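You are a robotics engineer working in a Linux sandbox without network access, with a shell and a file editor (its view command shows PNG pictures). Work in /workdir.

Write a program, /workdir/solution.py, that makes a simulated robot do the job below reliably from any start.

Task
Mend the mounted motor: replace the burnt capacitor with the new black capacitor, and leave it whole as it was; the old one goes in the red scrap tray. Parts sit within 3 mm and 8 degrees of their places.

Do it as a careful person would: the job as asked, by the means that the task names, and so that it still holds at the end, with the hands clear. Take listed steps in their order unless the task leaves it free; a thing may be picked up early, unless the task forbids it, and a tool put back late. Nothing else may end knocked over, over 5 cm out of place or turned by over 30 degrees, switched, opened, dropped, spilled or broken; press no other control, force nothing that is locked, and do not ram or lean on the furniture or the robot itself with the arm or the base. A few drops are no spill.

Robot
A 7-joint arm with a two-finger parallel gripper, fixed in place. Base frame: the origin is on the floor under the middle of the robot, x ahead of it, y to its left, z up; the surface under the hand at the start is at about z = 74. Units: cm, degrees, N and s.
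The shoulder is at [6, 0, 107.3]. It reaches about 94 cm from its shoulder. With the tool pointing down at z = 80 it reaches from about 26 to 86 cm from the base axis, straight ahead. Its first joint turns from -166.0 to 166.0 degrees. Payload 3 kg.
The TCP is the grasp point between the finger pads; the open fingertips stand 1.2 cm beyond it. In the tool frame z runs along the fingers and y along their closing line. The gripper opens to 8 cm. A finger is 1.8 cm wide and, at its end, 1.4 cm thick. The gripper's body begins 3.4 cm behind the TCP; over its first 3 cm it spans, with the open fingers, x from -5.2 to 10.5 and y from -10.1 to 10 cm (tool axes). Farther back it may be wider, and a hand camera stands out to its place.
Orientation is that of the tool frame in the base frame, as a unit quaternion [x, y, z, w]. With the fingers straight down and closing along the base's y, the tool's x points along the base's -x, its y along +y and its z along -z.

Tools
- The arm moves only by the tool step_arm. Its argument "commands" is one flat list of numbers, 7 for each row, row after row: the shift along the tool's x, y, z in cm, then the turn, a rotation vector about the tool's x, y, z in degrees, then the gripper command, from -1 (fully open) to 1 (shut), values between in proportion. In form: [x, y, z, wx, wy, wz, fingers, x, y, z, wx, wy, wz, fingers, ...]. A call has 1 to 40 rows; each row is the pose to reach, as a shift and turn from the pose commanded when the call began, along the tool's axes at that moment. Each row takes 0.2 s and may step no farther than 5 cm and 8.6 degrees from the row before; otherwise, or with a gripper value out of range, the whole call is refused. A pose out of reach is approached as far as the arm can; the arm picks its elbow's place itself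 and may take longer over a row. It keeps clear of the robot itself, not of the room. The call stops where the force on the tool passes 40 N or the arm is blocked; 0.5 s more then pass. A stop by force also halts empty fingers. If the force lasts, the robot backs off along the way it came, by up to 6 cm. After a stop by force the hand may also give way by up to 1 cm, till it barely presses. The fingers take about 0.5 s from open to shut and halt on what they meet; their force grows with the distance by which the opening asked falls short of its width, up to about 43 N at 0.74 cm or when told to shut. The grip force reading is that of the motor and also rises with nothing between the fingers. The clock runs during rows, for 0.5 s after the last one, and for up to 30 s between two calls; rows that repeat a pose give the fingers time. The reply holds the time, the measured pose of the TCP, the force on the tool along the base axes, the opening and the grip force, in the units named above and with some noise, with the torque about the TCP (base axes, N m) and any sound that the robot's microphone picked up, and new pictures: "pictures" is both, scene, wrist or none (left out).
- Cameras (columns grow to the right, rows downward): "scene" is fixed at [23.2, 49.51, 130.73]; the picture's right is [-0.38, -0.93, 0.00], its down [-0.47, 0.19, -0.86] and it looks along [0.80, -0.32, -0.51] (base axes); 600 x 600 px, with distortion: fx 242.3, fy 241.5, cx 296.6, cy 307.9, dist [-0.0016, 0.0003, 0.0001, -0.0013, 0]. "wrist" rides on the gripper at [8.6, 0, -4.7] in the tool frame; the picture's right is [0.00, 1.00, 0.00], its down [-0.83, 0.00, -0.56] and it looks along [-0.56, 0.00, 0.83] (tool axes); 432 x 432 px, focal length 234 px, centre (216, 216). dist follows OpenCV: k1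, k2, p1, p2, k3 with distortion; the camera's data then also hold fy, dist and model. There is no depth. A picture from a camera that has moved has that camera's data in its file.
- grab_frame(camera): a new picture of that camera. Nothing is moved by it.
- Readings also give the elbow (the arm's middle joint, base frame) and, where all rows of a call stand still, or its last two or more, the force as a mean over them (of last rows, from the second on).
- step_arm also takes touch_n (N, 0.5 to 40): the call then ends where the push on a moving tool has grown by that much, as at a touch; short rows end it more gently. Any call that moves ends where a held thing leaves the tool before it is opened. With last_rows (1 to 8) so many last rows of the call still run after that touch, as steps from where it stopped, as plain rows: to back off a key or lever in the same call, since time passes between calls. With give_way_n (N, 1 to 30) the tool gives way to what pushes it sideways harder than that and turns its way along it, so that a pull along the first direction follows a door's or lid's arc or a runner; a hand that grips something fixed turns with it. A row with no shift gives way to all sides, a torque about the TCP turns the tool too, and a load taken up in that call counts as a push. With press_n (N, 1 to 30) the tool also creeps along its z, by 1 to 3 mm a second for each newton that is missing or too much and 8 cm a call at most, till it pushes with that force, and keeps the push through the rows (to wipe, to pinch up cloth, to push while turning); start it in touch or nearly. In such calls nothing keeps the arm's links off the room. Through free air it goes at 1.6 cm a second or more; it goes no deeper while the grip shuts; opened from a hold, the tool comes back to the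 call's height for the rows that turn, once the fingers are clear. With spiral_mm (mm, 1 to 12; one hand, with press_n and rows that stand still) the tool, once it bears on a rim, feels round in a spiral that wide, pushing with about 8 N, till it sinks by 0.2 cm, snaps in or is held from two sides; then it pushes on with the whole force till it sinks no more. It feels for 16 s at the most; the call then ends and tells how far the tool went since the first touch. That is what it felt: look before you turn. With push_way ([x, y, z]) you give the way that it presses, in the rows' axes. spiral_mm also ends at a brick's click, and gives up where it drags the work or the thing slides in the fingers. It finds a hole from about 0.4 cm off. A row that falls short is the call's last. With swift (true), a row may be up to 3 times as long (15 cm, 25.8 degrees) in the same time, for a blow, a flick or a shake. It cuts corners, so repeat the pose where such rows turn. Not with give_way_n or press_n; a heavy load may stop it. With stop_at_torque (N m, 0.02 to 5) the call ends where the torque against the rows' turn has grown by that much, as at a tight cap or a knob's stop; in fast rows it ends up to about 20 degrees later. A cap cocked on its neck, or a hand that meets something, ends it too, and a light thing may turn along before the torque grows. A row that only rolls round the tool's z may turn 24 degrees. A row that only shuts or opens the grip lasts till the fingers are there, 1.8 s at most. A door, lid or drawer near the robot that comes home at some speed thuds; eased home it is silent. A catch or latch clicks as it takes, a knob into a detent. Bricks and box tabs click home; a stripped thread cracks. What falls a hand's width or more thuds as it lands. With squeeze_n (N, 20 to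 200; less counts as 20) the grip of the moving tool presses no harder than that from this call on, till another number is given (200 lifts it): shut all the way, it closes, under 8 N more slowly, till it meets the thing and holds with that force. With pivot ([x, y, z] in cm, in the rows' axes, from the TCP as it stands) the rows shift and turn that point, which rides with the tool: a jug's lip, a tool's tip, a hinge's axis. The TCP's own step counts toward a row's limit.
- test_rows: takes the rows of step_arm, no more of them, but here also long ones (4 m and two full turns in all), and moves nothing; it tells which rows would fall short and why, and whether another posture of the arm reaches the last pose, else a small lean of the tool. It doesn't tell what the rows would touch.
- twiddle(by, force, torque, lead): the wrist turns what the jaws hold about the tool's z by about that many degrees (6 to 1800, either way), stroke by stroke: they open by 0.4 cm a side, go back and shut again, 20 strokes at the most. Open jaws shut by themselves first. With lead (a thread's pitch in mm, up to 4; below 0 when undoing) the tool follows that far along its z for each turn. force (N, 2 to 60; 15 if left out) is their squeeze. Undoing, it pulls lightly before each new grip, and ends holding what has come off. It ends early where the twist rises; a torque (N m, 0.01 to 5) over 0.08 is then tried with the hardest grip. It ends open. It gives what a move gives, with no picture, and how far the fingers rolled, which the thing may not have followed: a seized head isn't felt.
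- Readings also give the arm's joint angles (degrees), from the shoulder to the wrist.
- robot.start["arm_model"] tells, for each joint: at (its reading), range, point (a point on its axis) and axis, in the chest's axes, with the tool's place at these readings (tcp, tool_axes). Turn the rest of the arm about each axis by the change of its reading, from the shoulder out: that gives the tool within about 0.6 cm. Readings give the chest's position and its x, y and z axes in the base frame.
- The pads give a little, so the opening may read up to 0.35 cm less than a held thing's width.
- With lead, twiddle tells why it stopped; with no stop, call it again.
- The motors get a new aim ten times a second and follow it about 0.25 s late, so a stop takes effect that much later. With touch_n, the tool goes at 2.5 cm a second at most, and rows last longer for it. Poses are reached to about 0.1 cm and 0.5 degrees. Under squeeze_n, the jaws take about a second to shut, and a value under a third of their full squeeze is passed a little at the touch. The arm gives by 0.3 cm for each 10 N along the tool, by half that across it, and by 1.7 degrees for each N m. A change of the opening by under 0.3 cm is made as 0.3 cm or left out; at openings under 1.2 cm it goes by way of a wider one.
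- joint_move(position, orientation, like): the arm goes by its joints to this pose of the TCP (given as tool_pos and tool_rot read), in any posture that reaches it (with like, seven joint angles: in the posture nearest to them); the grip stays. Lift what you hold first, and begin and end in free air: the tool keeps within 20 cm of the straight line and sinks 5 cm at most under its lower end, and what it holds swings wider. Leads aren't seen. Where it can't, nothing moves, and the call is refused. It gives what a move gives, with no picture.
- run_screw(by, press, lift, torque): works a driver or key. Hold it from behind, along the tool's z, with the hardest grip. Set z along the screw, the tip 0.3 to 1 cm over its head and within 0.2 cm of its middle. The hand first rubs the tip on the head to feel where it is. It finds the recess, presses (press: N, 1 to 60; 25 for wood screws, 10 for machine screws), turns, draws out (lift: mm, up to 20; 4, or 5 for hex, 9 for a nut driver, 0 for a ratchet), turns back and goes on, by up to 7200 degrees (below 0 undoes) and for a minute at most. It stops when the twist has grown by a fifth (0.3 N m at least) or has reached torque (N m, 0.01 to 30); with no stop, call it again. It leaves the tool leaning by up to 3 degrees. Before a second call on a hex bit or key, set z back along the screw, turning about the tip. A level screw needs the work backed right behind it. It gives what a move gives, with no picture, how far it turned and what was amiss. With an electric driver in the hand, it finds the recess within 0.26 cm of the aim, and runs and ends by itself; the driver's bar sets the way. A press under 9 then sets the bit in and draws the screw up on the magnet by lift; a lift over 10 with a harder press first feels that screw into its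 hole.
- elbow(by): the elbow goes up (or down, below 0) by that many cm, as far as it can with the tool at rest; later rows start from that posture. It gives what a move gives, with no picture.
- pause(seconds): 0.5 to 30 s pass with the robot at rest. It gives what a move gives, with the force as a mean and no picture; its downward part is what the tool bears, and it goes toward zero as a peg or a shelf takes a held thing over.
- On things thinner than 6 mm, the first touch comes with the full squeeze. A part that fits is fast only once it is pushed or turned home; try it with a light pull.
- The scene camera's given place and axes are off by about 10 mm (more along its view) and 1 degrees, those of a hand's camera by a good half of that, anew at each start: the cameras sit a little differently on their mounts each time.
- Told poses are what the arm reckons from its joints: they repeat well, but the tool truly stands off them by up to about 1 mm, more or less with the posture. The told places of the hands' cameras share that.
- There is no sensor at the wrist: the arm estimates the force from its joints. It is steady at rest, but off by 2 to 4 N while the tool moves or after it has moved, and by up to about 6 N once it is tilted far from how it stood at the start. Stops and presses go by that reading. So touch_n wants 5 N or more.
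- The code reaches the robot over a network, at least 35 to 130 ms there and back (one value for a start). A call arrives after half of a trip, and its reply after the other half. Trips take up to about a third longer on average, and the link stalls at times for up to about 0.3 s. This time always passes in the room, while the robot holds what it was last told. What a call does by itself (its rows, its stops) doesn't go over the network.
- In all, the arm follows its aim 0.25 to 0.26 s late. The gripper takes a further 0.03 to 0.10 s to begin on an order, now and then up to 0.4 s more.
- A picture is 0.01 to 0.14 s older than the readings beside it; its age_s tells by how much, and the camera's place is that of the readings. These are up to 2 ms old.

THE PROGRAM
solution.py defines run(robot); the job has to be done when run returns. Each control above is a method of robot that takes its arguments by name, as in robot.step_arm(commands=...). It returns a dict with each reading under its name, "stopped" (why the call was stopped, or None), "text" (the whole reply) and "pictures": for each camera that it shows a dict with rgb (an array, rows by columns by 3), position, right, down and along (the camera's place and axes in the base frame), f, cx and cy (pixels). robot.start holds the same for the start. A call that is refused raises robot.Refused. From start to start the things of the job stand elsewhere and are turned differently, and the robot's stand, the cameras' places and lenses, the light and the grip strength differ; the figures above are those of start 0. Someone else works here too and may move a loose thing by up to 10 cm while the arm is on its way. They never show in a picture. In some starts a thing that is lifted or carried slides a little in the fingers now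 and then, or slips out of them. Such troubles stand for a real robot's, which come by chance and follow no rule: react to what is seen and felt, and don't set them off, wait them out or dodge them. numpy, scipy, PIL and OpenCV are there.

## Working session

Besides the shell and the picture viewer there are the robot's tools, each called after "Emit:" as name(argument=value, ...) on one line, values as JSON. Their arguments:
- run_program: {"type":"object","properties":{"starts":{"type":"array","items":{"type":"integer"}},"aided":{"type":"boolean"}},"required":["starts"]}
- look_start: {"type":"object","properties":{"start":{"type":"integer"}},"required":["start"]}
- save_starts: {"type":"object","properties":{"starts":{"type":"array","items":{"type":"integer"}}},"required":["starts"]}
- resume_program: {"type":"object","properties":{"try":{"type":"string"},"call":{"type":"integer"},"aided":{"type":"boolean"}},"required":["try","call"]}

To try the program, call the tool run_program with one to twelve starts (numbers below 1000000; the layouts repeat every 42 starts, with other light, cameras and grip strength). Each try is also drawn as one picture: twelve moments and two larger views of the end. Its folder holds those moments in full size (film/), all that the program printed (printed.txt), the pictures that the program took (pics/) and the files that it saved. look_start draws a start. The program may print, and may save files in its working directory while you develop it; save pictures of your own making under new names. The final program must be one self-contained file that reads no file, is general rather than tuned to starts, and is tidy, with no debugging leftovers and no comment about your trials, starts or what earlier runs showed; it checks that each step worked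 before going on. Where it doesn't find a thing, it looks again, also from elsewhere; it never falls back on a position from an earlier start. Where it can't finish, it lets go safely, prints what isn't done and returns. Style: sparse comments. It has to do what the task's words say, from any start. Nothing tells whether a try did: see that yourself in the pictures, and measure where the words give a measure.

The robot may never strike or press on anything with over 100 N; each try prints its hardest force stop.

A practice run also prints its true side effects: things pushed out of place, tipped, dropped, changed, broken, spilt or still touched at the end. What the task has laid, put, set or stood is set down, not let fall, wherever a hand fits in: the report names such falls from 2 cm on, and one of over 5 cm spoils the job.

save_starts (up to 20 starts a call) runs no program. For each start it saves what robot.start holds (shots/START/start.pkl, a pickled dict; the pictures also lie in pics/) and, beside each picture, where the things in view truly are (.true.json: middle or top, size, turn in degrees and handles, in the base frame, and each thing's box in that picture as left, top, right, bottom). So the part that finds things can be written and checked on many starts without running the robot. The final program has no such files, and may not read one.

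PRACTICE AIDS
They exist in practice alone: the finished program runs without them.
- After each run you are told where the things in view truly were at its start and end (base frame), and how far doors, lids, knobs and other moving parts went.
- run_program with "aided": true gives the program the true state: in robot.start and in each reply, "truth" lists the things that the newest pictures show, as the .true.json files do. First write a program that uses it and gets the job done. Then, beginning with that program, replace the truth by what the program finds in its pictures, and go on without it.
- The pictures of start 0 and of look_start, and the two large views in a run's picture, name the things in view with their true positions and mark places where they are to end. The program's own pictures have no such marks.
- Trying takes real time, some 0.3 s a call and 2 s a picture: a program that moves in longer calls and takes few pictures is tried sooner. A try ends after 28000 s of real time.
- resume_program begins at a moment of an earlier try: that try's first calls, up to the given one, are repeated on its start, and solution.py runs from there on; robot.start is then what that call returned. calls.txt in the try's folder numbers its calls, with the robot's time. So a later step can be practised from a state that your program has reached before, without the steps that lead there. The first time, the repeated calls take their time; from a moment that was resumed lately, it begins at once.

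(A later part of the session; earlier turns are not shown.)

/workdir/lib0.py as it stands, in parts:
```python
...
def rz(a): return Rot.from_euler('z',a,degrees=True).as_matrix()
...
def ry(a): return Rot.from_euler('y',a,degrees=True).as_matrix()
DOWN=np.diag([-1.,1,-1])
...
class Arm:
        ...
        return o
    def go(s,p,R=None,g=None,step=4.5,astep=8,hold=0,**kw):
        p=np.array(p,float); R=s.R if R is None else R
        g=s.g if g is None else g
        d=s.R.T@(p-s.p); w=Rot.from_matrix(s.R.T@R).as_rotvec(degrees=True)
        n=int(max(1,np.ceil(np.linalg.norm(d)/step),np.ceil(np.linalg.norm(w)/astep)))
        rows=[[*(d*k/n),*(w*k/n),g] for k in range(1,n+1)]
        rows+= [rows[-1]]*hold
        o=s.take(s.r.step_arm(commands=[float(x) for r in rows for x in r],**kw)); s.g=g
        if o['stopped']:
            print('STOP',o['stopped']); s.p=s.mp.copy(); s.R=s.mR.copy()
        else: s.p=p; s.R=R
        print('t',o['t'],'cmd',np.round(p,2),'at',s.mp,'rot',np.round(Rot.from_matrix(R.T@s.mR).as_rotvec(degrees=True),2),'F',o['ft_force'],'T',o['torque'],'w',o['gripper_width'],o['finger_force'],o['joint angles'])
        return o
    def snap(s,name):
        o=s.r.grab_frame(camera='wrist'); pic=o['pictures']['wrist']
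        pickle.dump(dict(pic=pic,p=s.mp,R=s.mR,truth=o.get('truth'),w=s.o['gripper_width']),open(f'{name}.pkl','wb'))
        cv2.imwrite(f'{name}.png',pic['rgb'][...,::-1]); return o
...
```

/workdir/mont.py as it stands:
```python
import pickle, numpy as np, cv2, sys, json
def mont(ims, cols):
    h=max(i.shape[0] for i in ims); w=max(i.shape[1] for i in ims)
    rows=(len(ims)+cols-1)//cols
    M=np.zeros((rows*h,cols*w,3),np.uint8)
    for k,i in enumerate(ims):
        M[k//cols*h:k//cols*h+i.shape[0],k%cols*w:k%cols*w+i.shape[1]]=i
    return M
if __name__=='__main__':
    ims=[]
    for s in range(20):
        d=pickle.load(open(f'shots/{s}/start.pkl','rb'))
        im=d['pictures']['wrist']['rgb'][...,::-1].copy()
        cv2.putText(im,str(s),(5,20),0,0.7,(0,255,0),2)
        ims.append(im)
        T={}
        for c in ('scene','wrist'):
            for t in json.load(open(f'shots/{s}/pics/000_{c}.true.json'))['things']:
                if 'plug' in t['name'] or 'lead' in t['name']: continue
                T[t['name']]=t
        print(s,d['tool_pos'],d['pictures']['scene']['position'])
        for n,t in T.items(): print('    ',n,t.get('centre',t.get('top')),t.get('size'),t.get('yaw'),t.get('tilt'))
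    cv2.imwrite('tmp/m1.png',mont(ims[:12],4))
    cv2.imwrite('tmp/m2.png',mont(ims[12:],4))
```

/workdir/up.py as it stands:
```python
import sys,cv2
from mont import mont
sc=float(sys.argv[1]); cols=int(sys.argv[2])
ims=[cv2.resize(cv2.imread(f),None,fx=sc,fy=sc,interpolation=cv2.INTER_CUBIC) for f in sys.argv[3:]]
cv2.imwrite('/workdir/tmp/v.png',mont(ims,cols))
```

```bash
cd /workdir; grep -v -e tray -e leaflet -e 'new black' runs/005_start0/printed.txt | cut -c1-170 | head -90; python3 up.py 1.3 3 runs/005_start0/b_{cover,coverup,old,old2,oldgrip,oldup,sock,sock3,sock4}.png;
```

```text
t 2.1 cmd [60.7 34.  86. ] at [60.72 33.98 85.98] rot [0.11 0.11 0.  ] F [-0.1, -0.2, 0.0] T [0.06, 0.0, 0.11] w 7.99 0.1 [28.6, 32.2, 3.5, 105.8, -2.8, 42.2, 33.6]
t 4.2 cmd [60.7 34.  78. ] at [60.77 34.   78.01] rot [0. 0. 0.] F [-1.1, 0.1, -0.6] T [0.06, 0.0, 0.16] w 7.99 0.0 [29.0, 41.3, 2.9, 104.1, -3.5, 34.7, 34.0]
t 5.7 cmd [60.7 34.  78. ] at [60.77 34.   78.03] rot [0. 0. 0.] F [-1.0, 0.1, -0.5] T [0.07, 0.01, 0.15] w 5.58 43.0 [29.0, 41.3, 2.9, 104.1, -3.5, 34.6, 34.0]
t 6.9 cmd [60.7 34.  78.3] at [60.77 34.   78.03] rot [ 0.   -0.11  0.  ] F [0.8, 1.2, -8.0] T [0.11, -0.04, 0.15] w 5.58 42.8 [29.0, 41.2, 2.9, 104.2, -3.5, 34.6, 34.0]
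t 7.9 cmd [60.7 34.  78.6] at [60.77 34.   78.03] rot [0. 0. 0.] F [2.5, 2.3, -14.9] T [0.12, -0.09, 0.15] w 5.58 42.7 [29.0, 41.2, 2.9, 104.3, -3.4, 34.6, 34.0]
t 9.1 cmd [60.7 34.  78.9] at [60.79 34.   78.99] rot [ 0.   -0.11  0.  ] F [-1.2, -0.2, -0.9] T [0.15, -0.16, 0.04] w 5.58 42.4 [28.9, 40.1, 3.0, 104.5, -3.4, 35.4, 34.0
t 10.1 cmd [60.7 34.  79.2] at [60.78 33.97 79.24] rot [0. 0. 0.] F [-1.1, 0.1, -1.5] T [0.06, -0.09, 0.03] w 5.58 43.3 [28.9, 39.8, 3.0, 104.6, -3.4, 35.7, 33.9]
t 11.1 cmd [60.7 34.  79.5] at [60.77 33.99 79.5 ] rot [0. 0. 0.] F [-1.8, 0.0, -2.3] T [0.03, -0.2, 0.0] w 5.58 42.7 [28.9, 39.5, 3.1, 104.7, -3.3, 35.9, 33.9]
t 12.7 cmd [60.7 34.  86.5] at [60.73 33.98 86.48] rot [0. 0. 0.] F [0.4, -1.6, 0.1] T [0.2, 0.2, 0.05] w 5.61 43.2 [28.5, 31.6, 3.6, 105.9, -2.8, 42.6, 33.6]
    {'name': 'grey capacitor cover', 'centre': [60.7, 34.0, 85.6], 'size': [5.6, 4.0, 4.7], 'yaw': -90.0, 'tilt': 0, 'foot_top_z': [83.2, 88.0]}
    {'name': 'burnt capacitor', 'centre': [60.7, 34.0, 77.0], 'size': [3.8, 2.0, 3.9], 'yaw': -90.0, 'tilt': 0, 'foot_top_z': [75.0, 78.9]}
t 14.0 cmd [48.  34.  86.5] at [48.03 33.96 86.5 ] rot [ 0.   -0.11  0.  ] F [1.7, 0.7, -0.4] T [-0.03, 0.2, 0.1] w 5.61 42.7 [33.3, 17.7, 5.5, 129.5, -3.2, 33.0, 41.2]
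t 15.7 cmd [48.  34.  77.6] at [48.03 34.03 77.59] rot [ 0.   -0.11  0.  ] F [-1.7, -0.2, 2.3] T [0.01, -0.21, 0.1] w 5.61 43.1 [34.4, 30.0, 4.0, 127.5, -5.3, 22.6, 42.7]
STOP stopped in row 3: the force on the tool changed by as much as was asked; the commanded pose now lies on the row's line, as far along as the tool got
t 16.9 cmd [48.  34.  76.6] at [48.03 34.01 77.26] rot [0. 0. 0.] F [-1.9, -1.1, 2.0] T [0.19, -0.21, 0.1] w 5.61 43.0 [34.4, 30.5, 3.9, 127.4, -5.3, 22.2, 42.7]
t: 16.9
tool_pos: [48.03, 34.01, 77.26]
tool_rot: [0.0, 1.0, 0.0, 0.0]
ft_force: [-1.9, -1.1, 2.0]
torque: [0.19, -0.21, 0.1]
gripper_width: 5.61
finger_force: 43.0
joint angles: [34.4, 30.5, 3.9, 127.4, -5.3, 22.2, 42.7]
elbow: [24.8, 13.5, 130.4]
joints allow a turn about the tool's z of: [120.0, -290.0]
chest position: [-0.01, 0.0, 107.31]
chest axes: [[1.0, 0.0, 0.0], [0.0, 1.0, 0.0], [0.0, 0.0, 1.0]]
stopped in row 3: the force on the tool changed by as much as was asked; the commanded pose now lies on the row's line, as far along as the tool got
t 18.4 cmd [48.03 34.01 77.26] at [48.03 34.01 77.26] rot [0. 0. 0.] F [-1.7, -1.0, 1.4] T [0.16, -0.2, 0.09] w 7.99 0.0 [34.4, 30.5, 3.9, 127.4, -5.3, 22.2, 42.7]
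t 19.4 cmd [48.03 34.01 85.26] at [47.98 33.92 85.26] rot [-0.11 -0.11  0.  ] F [0.2, 0.0, -0.7] T [0.07, 0.12, 0.04] w 7.99 0.0 [33.2, 19.2, 5.5, 129.6, -3.5, 31.3, 41.4
t 20.8 cmd [60.87 34.   84.71] at [60.83 33.94 84.7 ] rot [0. 0. 0.] F [-0.8, 0.2, -0.3] T [0.04, -0.05, 0.07] w 7.99 0.0 [28.2, 33.6, 3.8, 105.6, -3.1, 40.9, 33.7]
    {'name': 'grey capacitor cover', 'centre': [47.9, 34.0, 76.3], 'size': [5.6, 4.0, 4.7], 'yaw': -90.0, 'tilt': 0, 'foot_top_z': [74.0, 78.7]}
    {'name': 'burnt capacitor', 'centre': [60.7, 34.0, 77.0], 'size': [3.8, 2.0, 3.9], 'yaw': -90.0, 'tilt': 0, 'foot_top_z': [75.0, 78.9]}
t 22.5 cmd [64.12 34.   83.91] at [64.11 33.97 83.92] rot [ 0.02 -0.04 -0.11] F [-1.1, -0.4, 0.5] T [0.06, -0.11, 0.02] w 7.99 0.1 [21.7, 52.9, 8.1, 70.3, 5.1, 79.4, 25.8
    {'name': 'grey capacitor cover', 'centre': [47.9, 34.0, 76.3], 'size': [5.6, 4.0, 4.7], 'yaw': -90.0, 'tilt': 0, 'foot_top_z': [74.0, 78.7]}
    {'name': 'burnt capacitor', 'centre': [60.7, 34.0, 77.0], 'size': [3.8, 2.0, 3.9], 'yaw': -90.0, 'tilt': 0, 'foot_top_z': [75.0, 78.9]}
t 24.2 cmd [60.7 34.  86. ] at [60.68 33.94 86.03] rot [-0.11  0.    0.11] F [1.3, 0.8, -0.6] T [-0.02, 0.15, 0.09] w 7.99 0.1 [28.1, 32.0, 3.9, 106.0, -3.0, 42.0, 33.8]
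t 26.2 cmd [60.7 34.  78.2] at [60.69 33.99 78.2 ] rot [0.   0.11 0.11] F [-0.8, -0.2, 0.9] T [0.18, -0.08, 0.1] w 7.99 0.0 [28.6, 41.0, 3.3, 104.3, -3.7, 34.9, 34.2]
t 27.7 cmd [60.7 34.  78.2] at [60.69 33.98 78.22] rot [0.   0.11 0.  ] F [-0.7, -0.6, 1.0] T [0.16, -0.06, 0.09] w 3.8 43.1 [28.6, 41.0, 3.3, 104.3, -3.7, 34.9, 34.2]
    {'name': 'grey capacitor cover', 'centre': [47.9, 34.0, 76.3], 'size': [5.6, 4.0, 4.7], 'yaw': -90.0, 'tilt': 0, 'foot_top_z': [74.0, 78.7]}
    {'name': 'burnt capacitor', 'centre': [60.7, 34.0, 77.0], 'size': [3.8, 2.0, 3.9], 'yaw': -90.0, 'tilt': 0, 'foot_top_z': [75.0, 78.9]}
t 28.8 cmd [60.7 34.  78.5] at [60.69 33.98 78.22] rot [0.   0.11 0.  ] F [1.1, 0.8, -6.6] T [0.17, -0.1, 0.09] w 3.8 43.4 [28.6, 41.0, 3.3, 104.3, -3.7, 34.8, 34.2]
t 29.8 cmd [60.7 34.  78.8] at [60.69 33.98 78.23] rot [-0.11  0.11  0.  ] F [2.8, 1.8, -13.2] T [0.24, -0.14, 0.1] w 3.8 43.4 [28.6, 40.9, 3.4, 104.4, -3.7, 34.8, 34.2]
t 30.9 cmd [60.7 34.  79.1] at [60.68 33.96 78.49] rot [-0.11  0.11  0.  ] F [3.4, 2.7, -15.1] T [0.26, 0.01, 0.06] w 3.8 43.0 [28.6, 40.6, 3.4, 104.6, -3.7, 35.0, 34.2]
t 31.9 cmd [60.7 34.  79.4] at [60.73 33.96 79.45] rot [-0.11  0.    0.11] F [0.1, 0.9, 0.0] T [0.14, 0.04, 0.01] w 3.8 42.8 [28.5, 39.5, 3.4, 104.7, -3.6, 35.8, 34.2]
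t 32.9 cmd [60.7 34.  79.7] at [60.7  33.97 79.69] rot [0.   0.11 0.11] F [-0.2, 1.1, -0.7] T [-0.06, 0.09, 0.01] w 3.8 42.9 [28.5, 39.2, 3.5, 104.8, -3.6, 36.1, 34.1]
t 34.5 cmd [60.7 34.  86.7] at [60.71 33.95 86.72] rot [0.   0.11 0.11] F [0.0, 0.2, -1.1] T [0.07, -0.02, 0.09] w 3.8 42.9 [28.1, 31.4, 4.0, 105.9, -2.9, 42.9, 33.7]
    {'name': 'grey capacitor cover', 'centre': [47.9, 34.0, 76.3], 'size': [5.6, 4.0, 4.7], 'yaw': -90.0, 'tilt': 0, 'foot_top_z': [74.0, 78.7]}
    {'name': 'burnt capacitor', 'centre': [60.7, 34.0, 85.5], 'size': [3.8, 2.0, 3.9], 'yaw': -90.0, 'tilt': 0, 'foot_top_z': [83.5, 87.4]}
t 36.0 cmd [64.4 48.1 87. ] at [64.44 48.06 86.96] rot [0.   0.11 0.11] F [-1.3, 1.4, -1.9] T [-0.09, -0.11, 0.14] w 3.8 43.0 [36.3, 51.3, 4.6, 70.1, -4.1, 58.7, 41.4]
t 37.5 cmd [64.4 48.1 79. ] at [64.43 48.06 79.01] rot [-0.11  0.    0.11] F [0.2, -0.2, 1.6] T [0.08, 0.06, 0.09] w 3.8 44.0 [36.6, 59.1, 4.2, 68.3, -4.4, 52.7, 41.5]
STOP stopped in row 7: the force on the tool changed by as much as was asked; the commanded pose now lies on the row's line, as far along as the tool got
t 39.5 cmd [64.4 48.1 76. ] at [64.47 48.13 77.59] rot [0.   0.11 0.11] F [-2.5, -0.1, 0.2] T [0.12, -0.22, 0.08] w 3.8 43.2 [36.7, 61.0, 4.1, 67.2, -4.4, 52.0, 41.5]
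t: 39.5
tool_pos: [64.47, 48.13, 77.59]
tool_rot: [0.001, 1.0, 0.0, -0.001]
ft_force: [-2.5, -0.1, 0.2]
torque: [0.12, -0.22, 0.08]
gripper_width: 3.8
finger_force: 43.2
joint angles: [36.7, 61.0, 4.1, 67.2, -4.4, 52.0, 41.5]
elbow: [30.98, 19.4, 115.4]
joints allow a turn about the tool's z of: [90.0, -270.0]
chest position: [-0.01, 0.0, 107.31]
chest axes: [[1.0, 0.0, 0.0], [0.0, 1.0, 0.0], [0.0, 0.0, 1.0]]
stopped in row 7: the force on the tool changed by as much as was asked; the commanded pose now lies on the row's line, as far along as the tool got
t 41.0 cmd [64.47 48.13 77.59] at [64.42 48.09 77.57] rot [-0.11  0.   -0.  ] F [-2.3, 0.5, 0.0] T [0.09, -0.19, 0.08] w 5.61 0.0 [36.7, 60.8, 4.1, 67.5, -4.4, 51.9, 41.5
t 42.2 cmd [64.47 48.13 87.59] at [64.4  48.09 87.59] rot [-0.   -0.11  0.  ] F [0.4, 0.6, -1.4] T [0.05, 0.13, 0.14] w 5.61 0.2 [36.4, 50.8, 4.5, 70.3, -4.0, 59.1, 41.4]
    {'name': 'grey capacitor cover', 'centre': [47.9, 34.0, 76.3], 'size': [5.6, 4.0, 4.7], 'yaw': -90.0, 'tilt': 0, 'foot_top_z': [74.0, 78.7]}
    {'name': 'burnt capacitor', 'centre': [64.5, 48.2, 76.4], 'size': [3.8, 2.0, 3.9], 'yaw': -90.0, 'tilt': 0, 'foot_top_z': [74.4, 78.3]}
t 43.3 cmd [64.47 48.13 87.59] at [64.4  48.1  87.61] rot [-0.11 -0.11 -0.  ] F [0.5, 0.7, -1.1] T [0.04, 0.16, 0.13] w 7.99 0.0 [36.4, 50.7, 4.5, 70.3, -4.0, 59.1, 41.4]
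t 45.5 cmd [58. 34. 88.] at [57.95 33.99 87.96] rot [0. 0. 0.] F [-2.1, 0.3, -2.0] T [0.04, -0.2, 0.16] w 7.99 0.1 [29.1, 26.8, 4.3, 111.5, -2.8, 41.8, 35.0]
t 47.5 cmd [62.   34.   82.05] at [61.94 33.94 82.04] rot [-0.11  0.    0.11] F [0.7, -2.1, -1.6] T [0.15, 0.12, 0.08] w 7.99 0.0 [28.0, 37.9, 3.5, 102.8, -3.2, 39.4, 33.
    {'name': 'grey capacitor cover', 'centre': [47.9, 34.0, 76.3], 'size': [5.6, 4.0, 4.7], 'yaw': -90.0, 'tilt': 0, 'foot_top_z': [74.0, 78.7]}
    {'name': 'burnt capacitor', 'centre': [64.5, 48.2, 76.4], 'size': [3.8, 2.0, 3.9], 'yaw': -90.0, 'tilt': 0, 'foot_top_z': [74.4, 78.3]}
t 49.2 cmd [64.28 34.   81.93] at [64.22 33.96 81.96] rot [ 0.25 -0.04 -0.06] F [-0.3, -1.0, -1.6] T [0.17, 0.02, -0.05] w 7.99 0.1 [21.8, 55.0, 8.2, 69.4, 4.5, 78.2, 25.
    {'name': 'grey capacitor cover', 'centre': [47.9, 34.0, 76.3], 'size': [5.6, 4.0, 4.7], 'yaw': -90.0, 'tilt': 0, 'foot_top_z': [74.0, 78.7]}
    {'name': 'burnt capacitor', 'centre': [64.5, 48.2, 76.4], 'size': [3.8, 2.0, 3.9], 'yaw': -90.0, 'tilt': 0, 'foot_top_z': [74.4, 78.3]}
t 50.6 cmd [65.16 34.   81.29] at [65.1  33.99 81.32] rot [ 0.18 -0.17 -0.19] F [0.7, -2.6, -0.6] T [0.35, -0.03, -0.21] w 7.99 0.1 [21.3, 68.8, 9.2, 45.9, 6.0, 96.2, 25.
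    {'name': 'grey capacitor cover', 'centre': [47.9, 34.0, 76.3], 'size': [5.6, 4.0, 4.7], 'yaw': -90.0, 'tilt': 0, 'foot_top_z': [74.0, 78.7]}
    {'name': 'burnt capacitor', 'centre': [64.5, 48.2, 76.4], 'size': [3.8, 2.0, 3.9], 'yaw': -90.0, 'tilt': 0, 'foot_top_z': [74.4, 78.3]}
t 52.5 cmd [55. 34. 90.] at [54.92 33.91 89.94] rot [-0.11 -0.34  0.11] F [0.0, -1.1, 2.5] T [0.14, 0.07, 0.08] w 7.99 0.1 [29.0, 21.0, 6.0, 117.5, -3.4, 41.3, 37.2]
t 54.9 cmd [59.66 32.21 87.02] at [59.62 32.14 87.01] rot [-0.14 -0.21 -0.1 ] F [0.0, -0.9, 0.4] T [0.24, 0.07, 0.09] w 7.99 0.0 [16.9, 29.1, 14.7, 110.6, -10.4, 41.4, -2
    {'name': 'grey capacitor cover', 'centre': [47.9, 34.0, 76.3], 'size': [5.6, 4.0, 4.7], 'yaw': -90.0, 'tilt': 0, 'foot_top_z': [74.0, 78.7]}
    {'name': 'burnt capacitor', 'centre': [64.5, 48.2, 76.4], 'size': [3.8, 2.0, 3.9], 'yaw': -90.0, 'tilt': 0, 'foot_top_z': [74.4, 78.3]}
t 58.9 cmd [59.66 35.79 87.02] at [59.58 35.74 86.95] rot [-0.1   0.06 -0.16] F [-1.3, 1.9, 0.2] T [-0.18, -0.09, 0.08] w 7.99 0.0 [39.6, 31.2, -6.3, 106.0, 5.0, 42.9, 90
    {'name': 'grey capacitor cover', 'centre': [47.9, 34.0, 76.3], 'size': [5.6, 4.0, 4.7], 'yaw': -90.0, 'tilt': 0, 'foot_top_z': [74.0, 78.7]}
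    {'name': 'burnt capacitor', 'centre': [64.5, 48.2, 76.4], 'size': [3.8, 2.0, 3.9], 'yaw': -90.0, 'tilt': 0, 'foot_top_z': [74.4, 78.3]}
```

View /workdir/tmp/v.png

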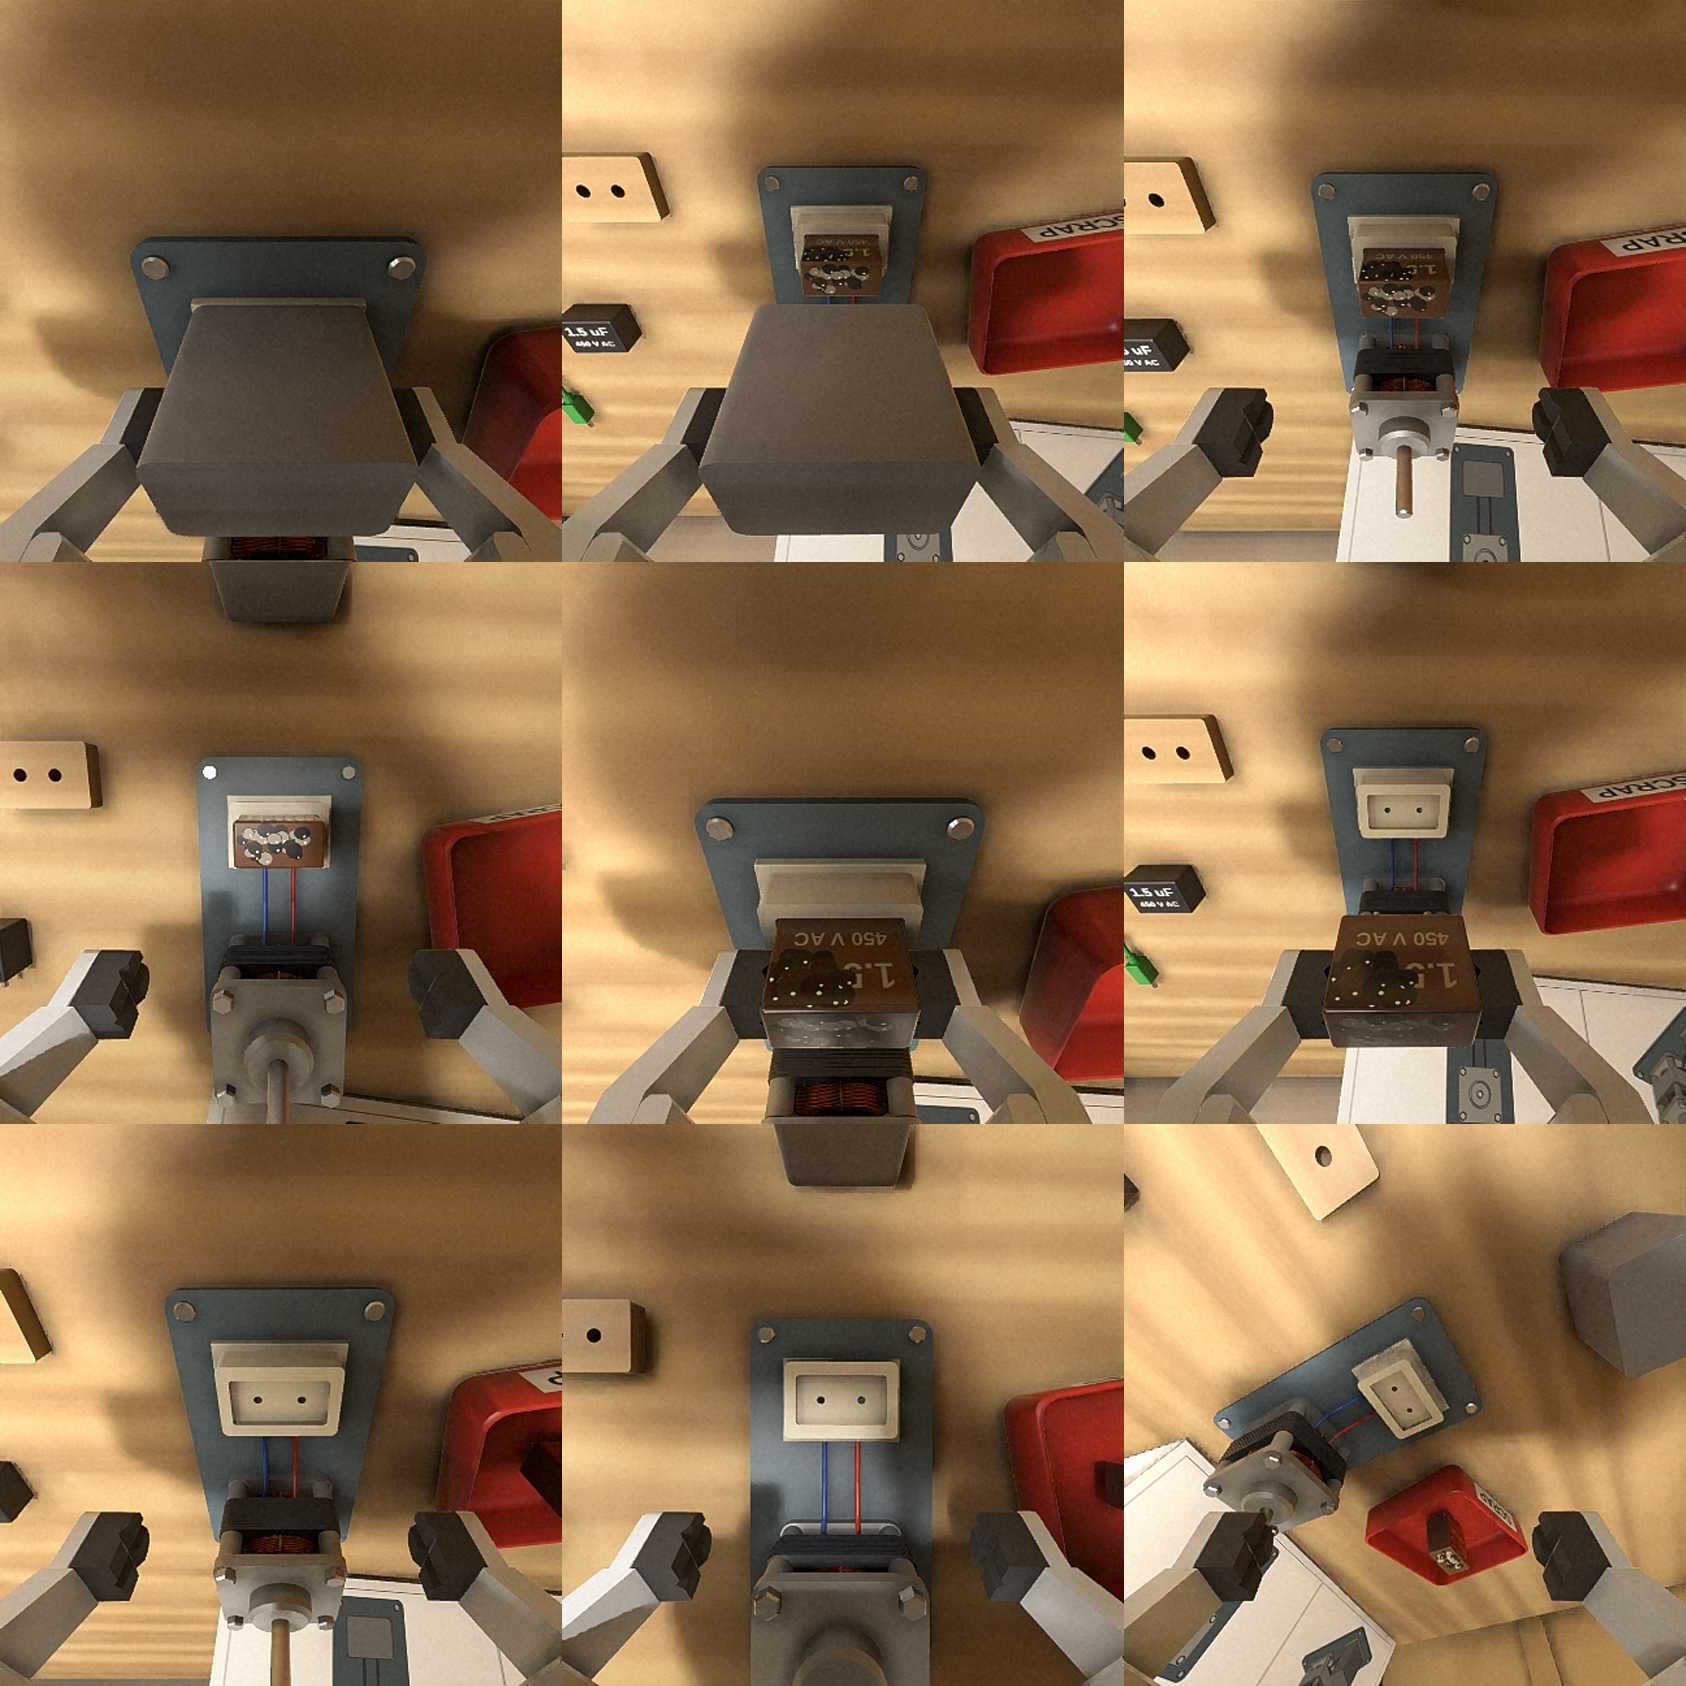

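```bash
cd /workdir; cat > solution.py <<'E'
exec(open('/workdir/lib0.py').read())
import io,contextlib
def run(robot):
    a=Arm(robot)
    def q(*x,**k):
        with contextlib.redirect_stdout(io.StringIO()): return a.go(*x,**k)
    for k,yaw in enumerate((0,70)):
        q([44,42,112],rz(yaw)@DOWN@ry(30*k),g=0,hold=1)
        o=robot.grab_frame(camera='scene'); cv2.imwrite(f'hand{k}.png',o['pictures']['scene']['rgb'][...,::-1])
    q([44,30,100],DOWN)
    for th in (0,20,35,45,52,60,70,80):
        R=rz(60)@DOWN@ry(th)
        q([46,36,88],R,g=0,hold=1)
        z0=74+max(1.6,5.2*np.sin(np.radians(th))-3.4*np.cos(np.radians(th)))+(1.5 if th<55 else 5)
        q([46,36,z0],step=2,hold=1)
        o=q([46,36,74],step=0.3,touch_n=6)
        print(th,'h',round(a.mp[2]-74,2),a.mp,o['ft_force'],o['torque'],o['joint angles'],(o['stopped'] or '')[:50])
        q(a.p+[0,0,5])
    q([50,20,90],DOWN)
    for th in (-15,-25,-35,-45,-55):
        R=rz(0)@DOWN@ry(th)
        q([50,20,90],R,g=0,hold=1)
        z0=74+max(1.6,10.5*np.sin(np.radians(-th))-3.4*np.cos(np.radians(th)))+2
        q([50,20,z0],step=2,hold=1)
        o=q([50,20,74],step=0.3,touch_n=6)
        print(th,'h',round(a.mp[2]-74,2),a.mp,o['ft_force'],o['torque'],o['joint angles'],(o['stopped'] or '')[:50])
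        q(a.p+[0,0,5])
E
python3 -c "
exec(open('lib0.py').read())
print(DOWN@ry(45))"
```

```text
[[-0.70710678  0.         -0.70710678]
 [ 0.          1.          0.        ]
 [ 0.70710678  0.         -0.70710678]]
```

```bash
cd /workdir; python3 - <<'E'
s=open('solution.py').read()
s=s.replace("q([44,30,100],DOWN)","q([48,25,100],rz(90)@DOWN)").replace("R=rz(60)@DOWN@ry(th)","R=rz(180)@DOWN@ry(th)").replace("[46,36,","[51,25,").replace("q([50,20,90],DOWN)","q([50,20,95],rz(180)@DOWN);q([50,20,95],rz(90)@DOWN);q([50,20,90],DOWN)")
open('solution.py','w').write(s)
E
```

```text
(no output)
```

Emit:
run_program(starts=[0], aided=true)

```text
start 0: the program ran to its end; ended at 108 s after 60 calls; force stops 0; side effects: none; picture: runs/006_start0/film.png
truly, at the start (base frame, cm): new black capacitor middle [67.9, 17.1, 75.0], turned -90.0 degrees; grey capacitor cover middle [60.7, 34.0, 77.2], turned -90.0 degrees; scrap tray top [64.4, 48.1, 74.4], turned -79.0 degrees; green plug middle [54.3, 10.1, 74.6], turned 90.0 degrees; brown plug middle [54.3, 5.9, 74.6], turned 90.0 degrees; yellow plug middle [54.3, 1.7, 74.6], turned 90.0 degrees; blue plug middle [54.3, -2.5, 74.6], turned 90.0 degrees; green lead middle [66.2, 10.1, 74.3]; brown lead middle [66.2, 5.9, 74.3]; yellow lead middle [66.2, 1.6, 74.3]; blue lead middle [66.2, -2.5, 74.3]; green plug middle [78.1, 10.1, 74.6], turned 90.0 degrees
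truly, at the end (base frame, cm): new black capacitor middle [67.9, 17.1, 75.0], turned -90.0 degrees; grey capacitor cover middle [60.7, 34.0, 77.2], turned -90.0 degrees; scrap tray top [64.4, 48.1, 74.4], turned -79.0 degrees; green plug middle [54.3, 10.1, 74.6], turned 90.0 degrees; brown plug middle [54.3, 5.9, 74.6], turned 90.0 degrees; yellow plug middle [54.3, 1.7, 74.6], turned 90.0 degrees; green lead middle [66.2, 10.1, 74.3]; brown lead middle [66.2, 5.9, 74.3]; yellow lead middle [66.2, 1.6, 74.3]; blue lead middle [66.2, -2.5, 74.3]; green plug middle [78.1, 10.1, 74.6], turned 90.0 degrees; red scrap tray middle [64.4, 48.1, 75.5], turned -79.0 degrees; brown plug middle [78.1, 5.9, 74.6], turned 90.0 degrees; yellow plug middle [78.1, 1.7, 74.6], turned 90.0 degrees; blue plug middle [78.1, -2.5, 74.6], turned 90.0 degrees
0 h 1.25 [51.02 25.03 75.25] [0.8, 0.2, 1.3] [0.12, 0.08, 0.13] [20.1, 31.4, 7.2, 131.4, -12.6, 17.7, -141.8] stopped in row 9: the force on the tool changed by
20 h 1.48 [50.98 24.89 75.48] [-1.1, 0.4, 2.0] [-0.01, 0.04, 0.09] [52.1, 35.5, -28.6, 134.4, -56.7, -7.3, -91.8] stopped in row 8: the force on the tool changed by
35 h 1.56 [50.98 25.01 75.56] [-1.1, 1.1, -0.3] [0.06, 0.06, 0.01] [47.8, 33.7, -19.2, 125.6, -131.1, 10.9, -16.4] stopped in row 8: the force on the tool changed by
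45 h 1.51 [51.03 25.08 75.51] [0.4, 0.5, -0.2] [-0.07, 0.15, 0.23] [52.6, 33.2, -19.7, 129.6, -136.3, 23.6, -6.9] stopped in row 8: the force on the tool changed by
52 h 1.49 [51.03 24.9  75.49] [-2.0, 0.7, 0.9] [0.0, 0.22, 0.22] [55.1, 33.5, -19.4, 132.7, -138.2, 33.7, -2.8] stopped in row 9: the force on the tool changed by
60 h 2.25 [51.01 25.14 76.25] [0.2, -1.5, -2.1] [0.17, 0.12, 0.32] [57.8, 33.4, -19.1, 135.5, -136.5, 43.6, -1.1] stopped in row 21: the force on the tool changed b
70 h 3.37 [50.96 24.97 77.37] [0.9, -2.3, 2.9] [0.16, 0.35, 0.48] [60.9, 34.6, -18.5, 138.4, -133.9, 56.7, 1.2] stopped in row 21: the force on the tool changed b
80 h 4.33 [51.   24.97 78.33] [-7.1, -0.2, 8.4] [-0.07, 0.96, 0.1] [63.3, 37.3, -17.6, 139.6, -131.6, 69.1, 3.8] stopped in row 19: the force on the tool changed b
-15 h 1.44 [49.97 19.97 75.44] [-0.7, 2.8, -0.2] [-0.23, 0.08, 0.09] [42.3, 30.5, -15.8, 144.7, -4.5, -7.6, 34.0] stopped in row 10: the force on the tool changed b
-25 h 1.5 [50.02 20.03 75.5 ] [-1.2, 0.8, 0.1] [-0.03, 0.15, 0.2] [59.6, 37.3, -31.6, 147.0, -10.5, -21.0, 47.7] stopped in row 9: the force on the tool changed by
-35 h 1.68 [50.05 20.02 75.68] [-0.1, 0.5, 0.7] [0.05, 0.22, 0.15] [73.2, 47.3, -40.1, 148.6, -3.5, -32.8, 53.2] 
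-45 h 10.99 [49.97 19.99 84.99] [1.1, 0.5, -1.6] [-0.06, 0.16, 0.03] [94.9, 43.8, -60.8, 156.8, -4.6, -32.5, 57.7] 
-55 h 18.47 [49.92 20.08 92.47] [-0.4, 1.3, -2.0] [-0.14, -0.01, 0.06] [110.5, 43.8, -73.5, 161.6, 4.4, -32.9, 52.8]
```

```bash
cd /workdir; python3 up.py 1.4 2 runs/006_start0/hand{0,1}.png;
```

```text
(no output)
```

View /workdir/tmp/v.png

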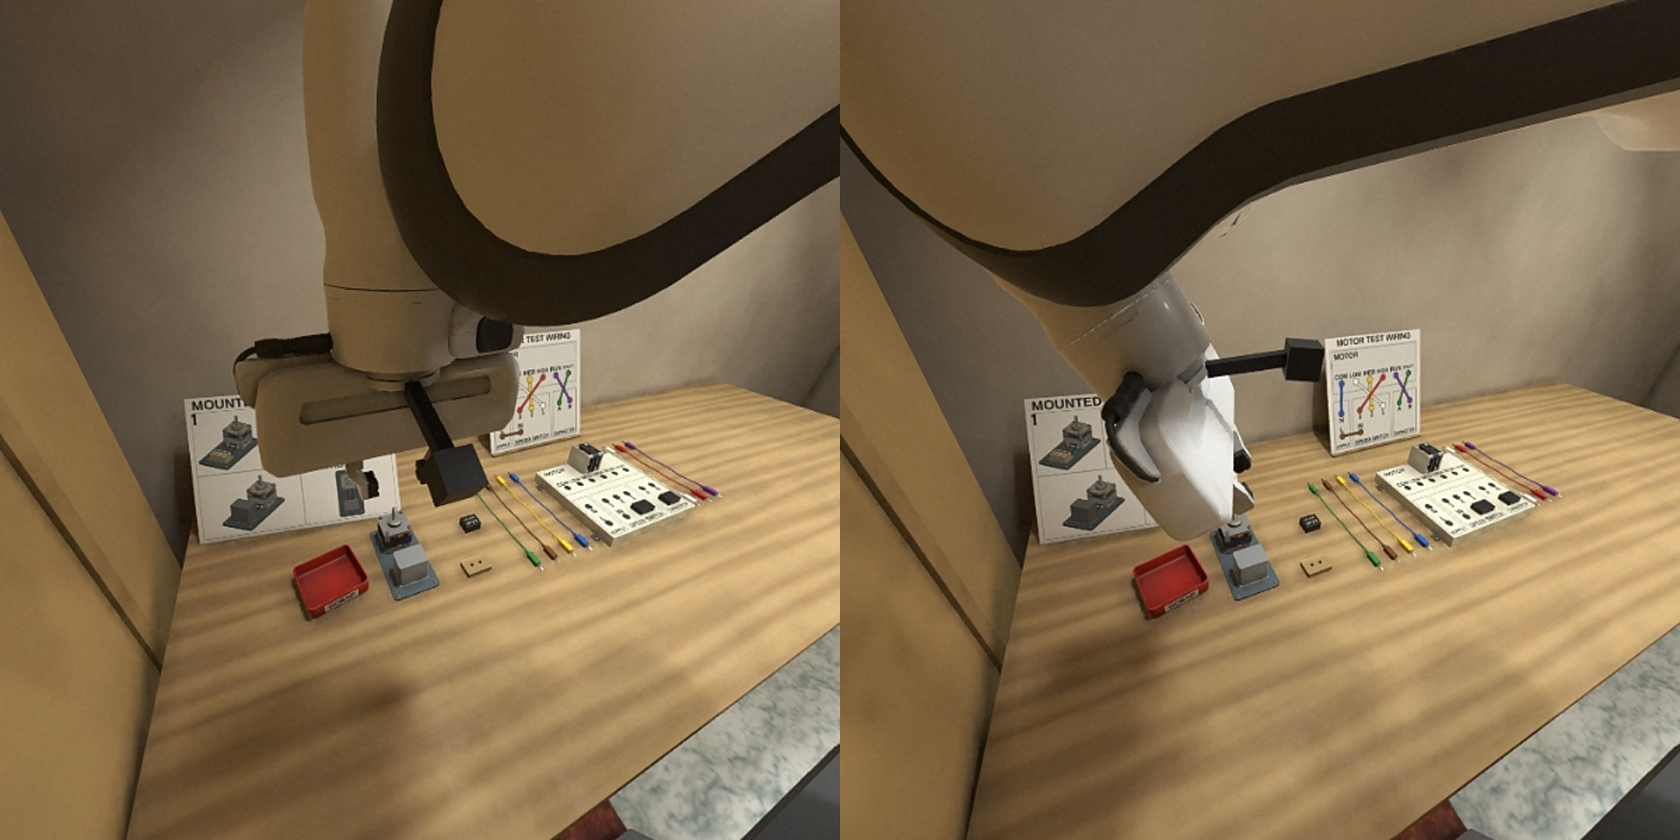

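```bash
cd /workdir; python3 - <<'E'
s=open('lib0.py').read()
s=s.replace("hold=0,**kw):","hold=0,v=False,**kw):").replace("            print('STOP',o['stopped']); s.p","            s.p").replace("        print('t',o['t']","        if v: print('t',o['t']").replace(",o['joint angles'])",",(o['stopped'] or '')[:60])")
s+='''
def tr(o,*names):
    for t in o.get('truth',[]):
        if any(n in t['name'] for n in names): print('   ',t['name'],t.get('centre'),t.get('yaw'),t.get('tilt'),t.get('foot_top_z'))
'''
open('lib0.py','w').write(s)
E
cat > solution.py <<'E'
exec(open('/workdir/lib0.py').read())
def run(robot):
    a=Arm(robot)
    a.go([60.7,34,86],DOWN)
    a.go([60.7,34,78.0],step=1.5,hold=1)
    a.go(a.p,g=1,hold=2)
    a.go(a.p+[0,0,2],step=0.3)
    def trial(d,yaw,z0,z1):
        a.go([60.7+d[0],34+d[1],z0],rz(yaw)@DOWN,step=1,hold=1)
        o=a.go([60.7+d[0],34+d[1],z1],step=0.15,touch_n=8)
        print(d,yaw,'at',a.mp,o['ft_force'],o['torque'],[l for l in o['text'].split('\n') if 'sound' in l or 'heard' in l])
        a.go([a.p[0],a.p[1],z0],step=0.4)
    a.go(a.p+[0,0,1])
    for d,yaw in [((0,0),0),((.1,0),0),((-.1,0),0),((.2,0),0),((-.2,0),0),((0,.1),0),((0,.2),0),((0,-.2),0),((.3,0),0),((0,.3),0),((0,0),3),((0,0),6)]:
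        trial(d,yaw,80.5,77.8)
    a.go([60.7,34,84],DOWN,step=1)
    a.go([48,34,84]); a.go([48,34,77.8],step=2); a.go([48,34,76.6],step=0.3,touch_n=6)
    a.go(a.p,g=-1,hold=2); a.go(a.p+[0,0,8])
    a.go([60.7,34,86],DOWN)
    a.go([60.7,34,78.2],step=1.5,hold=1)
    a.go(a.p,g=1,hold=2)
    a.go(a.p+[0,0,2.2],step=0.3)
    print('cap')
    for d,yaw in [((0,0),0),((.05,0),0),((-.05,0),0),((.1,0),0),((-.1,0),0),((.2,0),0),((-.2,0),0),((0,.1),0),((0,-.1),0),((0,.2),0),((0,-.2),0),((.3,0),0),((0,.3),0),((0,0),3),((0,0),6)]:
        trial(d,yaw,80.2,78.0)
    tr(a.snap('c0'),'burnt')
    a.go([60.7,34,80.2],DOWN,hold=1)
    a.go([60.7,34,79],step=0.3)
    for k in range(12):
        o=a.go(a.p-[0,0,0.15],hold=1,v=True)
    print(o['text'])
    tr(a.snap('c1'),'burnt')
    a.go(a.p+[0,0,0.8],step=0.2)
    a.go(a.p,g=-1,hold=2); a.go(a.p+[0,0,8]);tr(a.snap('c2'),'burnt')
E
```

```text
(no output)
```

Emit:
run_program(starts=[0], aided=true)

```text
start 0: the program ran to its end; ended at 189 s after 116 calls; force stops 0; side effects: none; picture: runs/007_start0/film.png
truly, at the start (base frame, cm): new black capacitor middle [67.9, 17.1, 75.0], turned -90.0 degrees; grey capacitor cover middle [60.7, 34.0, 77.2], turned -90.0 degrees; scrap tray top [64.4, 48.1, 74.4], turned -79.0 degrees; green plug middle [54.3, 10.1, 74.6], turned 90.0 degrees; brown plug middle [54.3, 5.9, 74.6], turned 90.0 degrees; yellow plug middle [54.3, 1.7, 74.6], turned 90.0 degrees; blue plug middle [54.3, -2.5, 74.6], turned 90.0 degrees; green lead middle [66.2, 10.1, 74.3]; brown lead middle [66.2, 5.9, 74.3]; yellow lead middle [66.2, 1.6, 74.3]; blue lead middle [66.2, -2.5, 74.3]; green plug middle [78.1, 10.1, 74.6], turned 90.0 degrees
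truly, at the end (base frame, cm): new black capacitor middle [67.9, 17.1, 75.0], turned -90.0 degrees; grey capacitor cover middle [47.9, 34.0, 76.3], turned -90.0 degrees; burnt capacitor middle [60.8, 34.1, 77.0], turned -90.0 degrees; scrap tray top [64.4, 48.1, 74.4], turned -79.0 degrees; red scrap tray middle [64.4, 48.1, 75.5], turned -79.0 degrees; green plug middle [54.3, 10.1, 74.6], turned 90.0 degrees; green lead middle [66.2, 10.1, 74.3]; brown plug middle [54.3, 5.9, 74.6], turned 90.0 degrees; brown lead middle [66.2, 5.9, 74.3]; green plug middle [78.1, 10.1, 74.6], turned 90.0 degrees; leaflet middle [89.5, 49.1, 87.3], turned -100.0 degrees; yellow plug middle [54.3, 1.7, 74.6], turned 90.0 degrees; yellow lead middle [66.2, 1.6, 74.3]; blue plug middle [54.3, -2.5, 74.6], turned 90.0 degrees; blue lead middle [66.2, -2.5, 74.3]; blue plug middle [78.1, -2.5, 74.6], turned 90.0 degrees
1.0] [-0.05, 0.1, 0.1] []
(0.3, 0) 0 at [61.   33.98 79.11] [-0.6, 0.1, 2.3] [0.08, 0.05, 0.11] []
(0, 0.3) 0 at [60.68 34.32 79.12] [0.6, -1.3, 0.5] [0.21, 0.14, 0.09] []
(0, 0) 3 at [60.64 33.97 79.06] [-0.7, 1.6, -0.2] [0.0, 0.08, -0.06] []
(0, 0) 6 at [60.76 34.   79.1 ] [1.0, 0.5, -0.5] [-0.03, 0.13, 0.08] []
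    burnt capacitor [60.8, 34.0, 79.0] -84.0 4 [77.0, 81.1]
t 173.4 cmd [60.7  34.   78.85] at [60.68 34.03 79.  ] rot [ 0.34 -0.34 -0.34] F [-0.8, -0.5, 2.2] T [0.13, 0.02, 0.04] w 3.8 43.0 
t 174.4 cmd [60.7 34.  78.7] at [60.67 34.02 78.89] rot [ 0.23 -0.46 -0.23] F [0.0, 1.3, 3.6] T [0.17, 0.0, 0.08] w 3.8 43.2 
t 175.4 cmd [60.7  34.   78.55] at [60.7  34.05 78.8 ] rot [ 0.34 -0.34 -0.23] F [-1.9, -1.2, 4.8] T [0.18, -0.06, 0.03] w 3.8 43.2 
t 176.4 cmd [60.7 34.  78.4] at [60.69 34.04 78.78] rot [ 0.23 -0.46 -0.23] F [-2.0, -0.3, 7.5] T [0.18, -0.06, 0.03] w 3.8 43.2 
t 177.5 cmd [60.7  34.   78.25] at [60.7  34.04 78.7 ] rot [ 0.23 -0.46 -0.23] F [-2.0, -0.5, 8.5] T [0.15, 0.0, 0.04] w 3.8 42.6 
t 178.5 cmd [60.7 34.  78.1] at [60.7  34.04 78.65] rot [ 0.23 -0.46 -0.23] F [-2.9, -1.1, 11.1] T [0.13, 0.0, 0.02] w 3.8 42.7 
t 179.5 cmd [60.7  34.   77.95] at [60.68 34.05 78.61] rot [ 0.23 -0.46 -0.23] F [-3.9, -1.9, 12.7] T [0.1, 0.03, 0.01] w 3.8 42.8 
t 180.5 cmd [60.7 34.  77.8] at [60.68 34.05 78.58] rot [ 0.23 -0.46 -0.23] F [-4.9, -2.5, 15.4] T [0.07, 0.05, 0.01] w 3.8 42.5 
t 181.5 cmd [60.7  34.   77.65] at [60.69 34.05 78.56] rot [ 0.34 -0.46 -0.11] F [-5.5, -2.8, 17.6] T [0.04, 0.08, -0.02] w 3.8 42.8 
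t 182.6 cmd [60.7 34.  77.5] at [60.68 34.06 78.38] rot [ 0.34 -0.46 -0.11] F [-5.4, -2.6, 17.0] T [0.07, 0.0, 0.0] w 3.8 43.7 
t 183.6 cmd [60.7  34.   77.35] at [60.66 34.05 78.25] rot [ 0.23 -0.46 -0.11] F [-5.9, -3.2, 18.4] T [0.14, 0.08, 0.05] w 3.8 43.2 
t 184.6 cmd [60.7 34.  77.2] at [60.66 34.05 78.25] rot [ 0.11 -0.46 -0.11] F [-6.8, -4.2, 20.8] T [0.13, 0.08, 0.03] w 3.8 43.2 
t: 184.6
tool_pos: [60.66, 34.05, 78.25]
tool_rot: [-0.001, 1.0, -0.001, 0.004]
ft_force: [-6.8, -4.2, 20.8]
torque: [0.13, 0.08, 0.03]
gripper_width: 3.8
finger_force: 43.2
joint angles: [29.4, 40.9, 2.7, 104.5, -3.7, 34.3, 34.3]
elbow: [29.3, 13.49, 125.79]
joints allow a turn about the tool's z of: [120.0, -270.0]
chest position: [-0.06, -0.03, 107.31]
chest axes: [[1.0, 0.0, 0.0006], [0.0, 1.0, 0.0003], [-0.0006, -0.0003, 1.0]]
    burnt capacitor [60.8, 34.1, 77.0] -90.0 3 [75.0, 79.1]
    burnt capacitor [60.8, 34.1, 77.0] -90.0 3 [75.0, 79.1]
```

```bash
cd /workdir; head -29 runs/007_start0/printed.txt; python3 up.py 1.5 3 runs/007_start0/c{0,1,2}.png;
```

```text
(0, 0) 0 at [60.8  34.01 78.12] [-0.8, -1.7, 1.5] [0.19, 0.0, -0.01] []
(0.1, 0) 0 at [60.73 33.99 78.14] [-1.0, 0.7, 1.4] [-0.07, -0.04, 0.15] []
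(-0.1, 0) 0 at [60.64 34.04 79.41] [-0.1, 0.0, 0.8] [0.13, 0.09, 0.08] []
(0.2, 0) 0 at [60.85 33.97 79.38] [-0.2, -1.6, 0.1] [0.22, 0.05, 0.02] []
(-0.2, 0) 0 at [60.58 33.96 79.4 ] [0.5, 0.1, 0.7] [-0.04, 0.06, 0.0] []
(0, 0.1) 0 at [60.67 34.15 79.4 ] [-1.1, 0.3, -1.2] [0.06, 0.01, 0.14] []
(0, 0.2) 0 at [60.68 34.19 79.4 ] [0.3, -3.0, 0.6] [0.28, 0.2, 0.08] []
(0, -0.2) 0 at [60.69 33.84 79.4 ] [1.3, -0.7, -0.6] [0.09, 0.28, 0.17] []
(0.3, 0) 0 at [60.96 33.95 79.37] [0.9, -1.8, 0.9] [0.32, -0.01, 0.11] []
(0, 0.3) 0 at [60.76 34.29 79.39] [-0.3, 0.2, 2.2] [-0.07, 0.06, 0.19] []
(0, 0) 3 at [60.65 34.05 79.39] [0.2, 0.5, 0.5] [0.0, 0.01, 0.16] []
(0, 0) 6 at [60.76 33.95 79.39] [0.9, -0.8, 1.5] [0.17, 0.16, 0.1] []
cap
(0, 0) 0 at [60.65 33.99 78.82] [-0.4, 0.0, -1.1] [-0.08, 0.03, 0.17] []
(0.05, 0) 0 at [60.75 34.04 78.84] [-0.4, 0.4, 0.2] [-0.07, -0.01, 0.15] []
(-0.05, 0) 0 at [60.74 33.98 78.76] [0.2, -0.5, -3.2] [0.04, -0.02, 0.15] []
(0.1, 0) 0 at [60.77 34.   78.83] [0.4, 0.3, 0.8] [0.1, -0.03, 0.07] []
(-0.1, 0) 0 at [60.62 34.03 79.13] [-0.6, -0.1, -1.0] [0.1, 0.04, 0.14] []
(0.2, 0) 0 at [60.78 34.   78.89] [-1.4, 1.9, -0.8] [-0.12, -0.02, 0.13] []
(-0.2, 0) 0 at [60.54 33.97 79.13] [-0.7, 1.2, -1.4] [-0.05, 0.0, 0.01] []
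(0, 0.1) 0 at [60.68 34.07 79.12] [0.1, 2.1, 1.1] [-0.22, 0.06, 0.08] []
(0, -0.1) 0 at [60.69 33.96 78.86] [-0.5, -1.6, 0.5] [0.17, 0.02, -0.03] []
(0, 0.2) 0 at [60.72 34.15 79.11] [0.5, 0.5, 1.7] [-0.03, 0.19, -0.02] []
(0, -0.2) 0 at [60.76 33.85 79.11] [0.3, 1.0, 1.0] [-0.05, 0.1, 0.1] []
(0.3, 0) 0 at [61.   33.98 79.11] [-0.6, 0.1, 2.3] [0.08, 0.05, 0.11] []
(0, 0.3) 0 at [60.68 34.32 79.12] [0.6, -1.3, 0.5] [0.21, 0.14, 0.09] []
(0, 0) 3 at [60.64 33.97 79.06] [-0.7, 1.6, -0.2] [0.0, 0.08, -0.06] []
(0, 0) 6 at [60.76 34.   79.1 ] [1.0, 0.5, -0.5] [-0.03, 0.13, 0.08] []
    burnt capacitor [60.8, 34.0, 79.0] -84.0 4 [77.0, 81.1]
```

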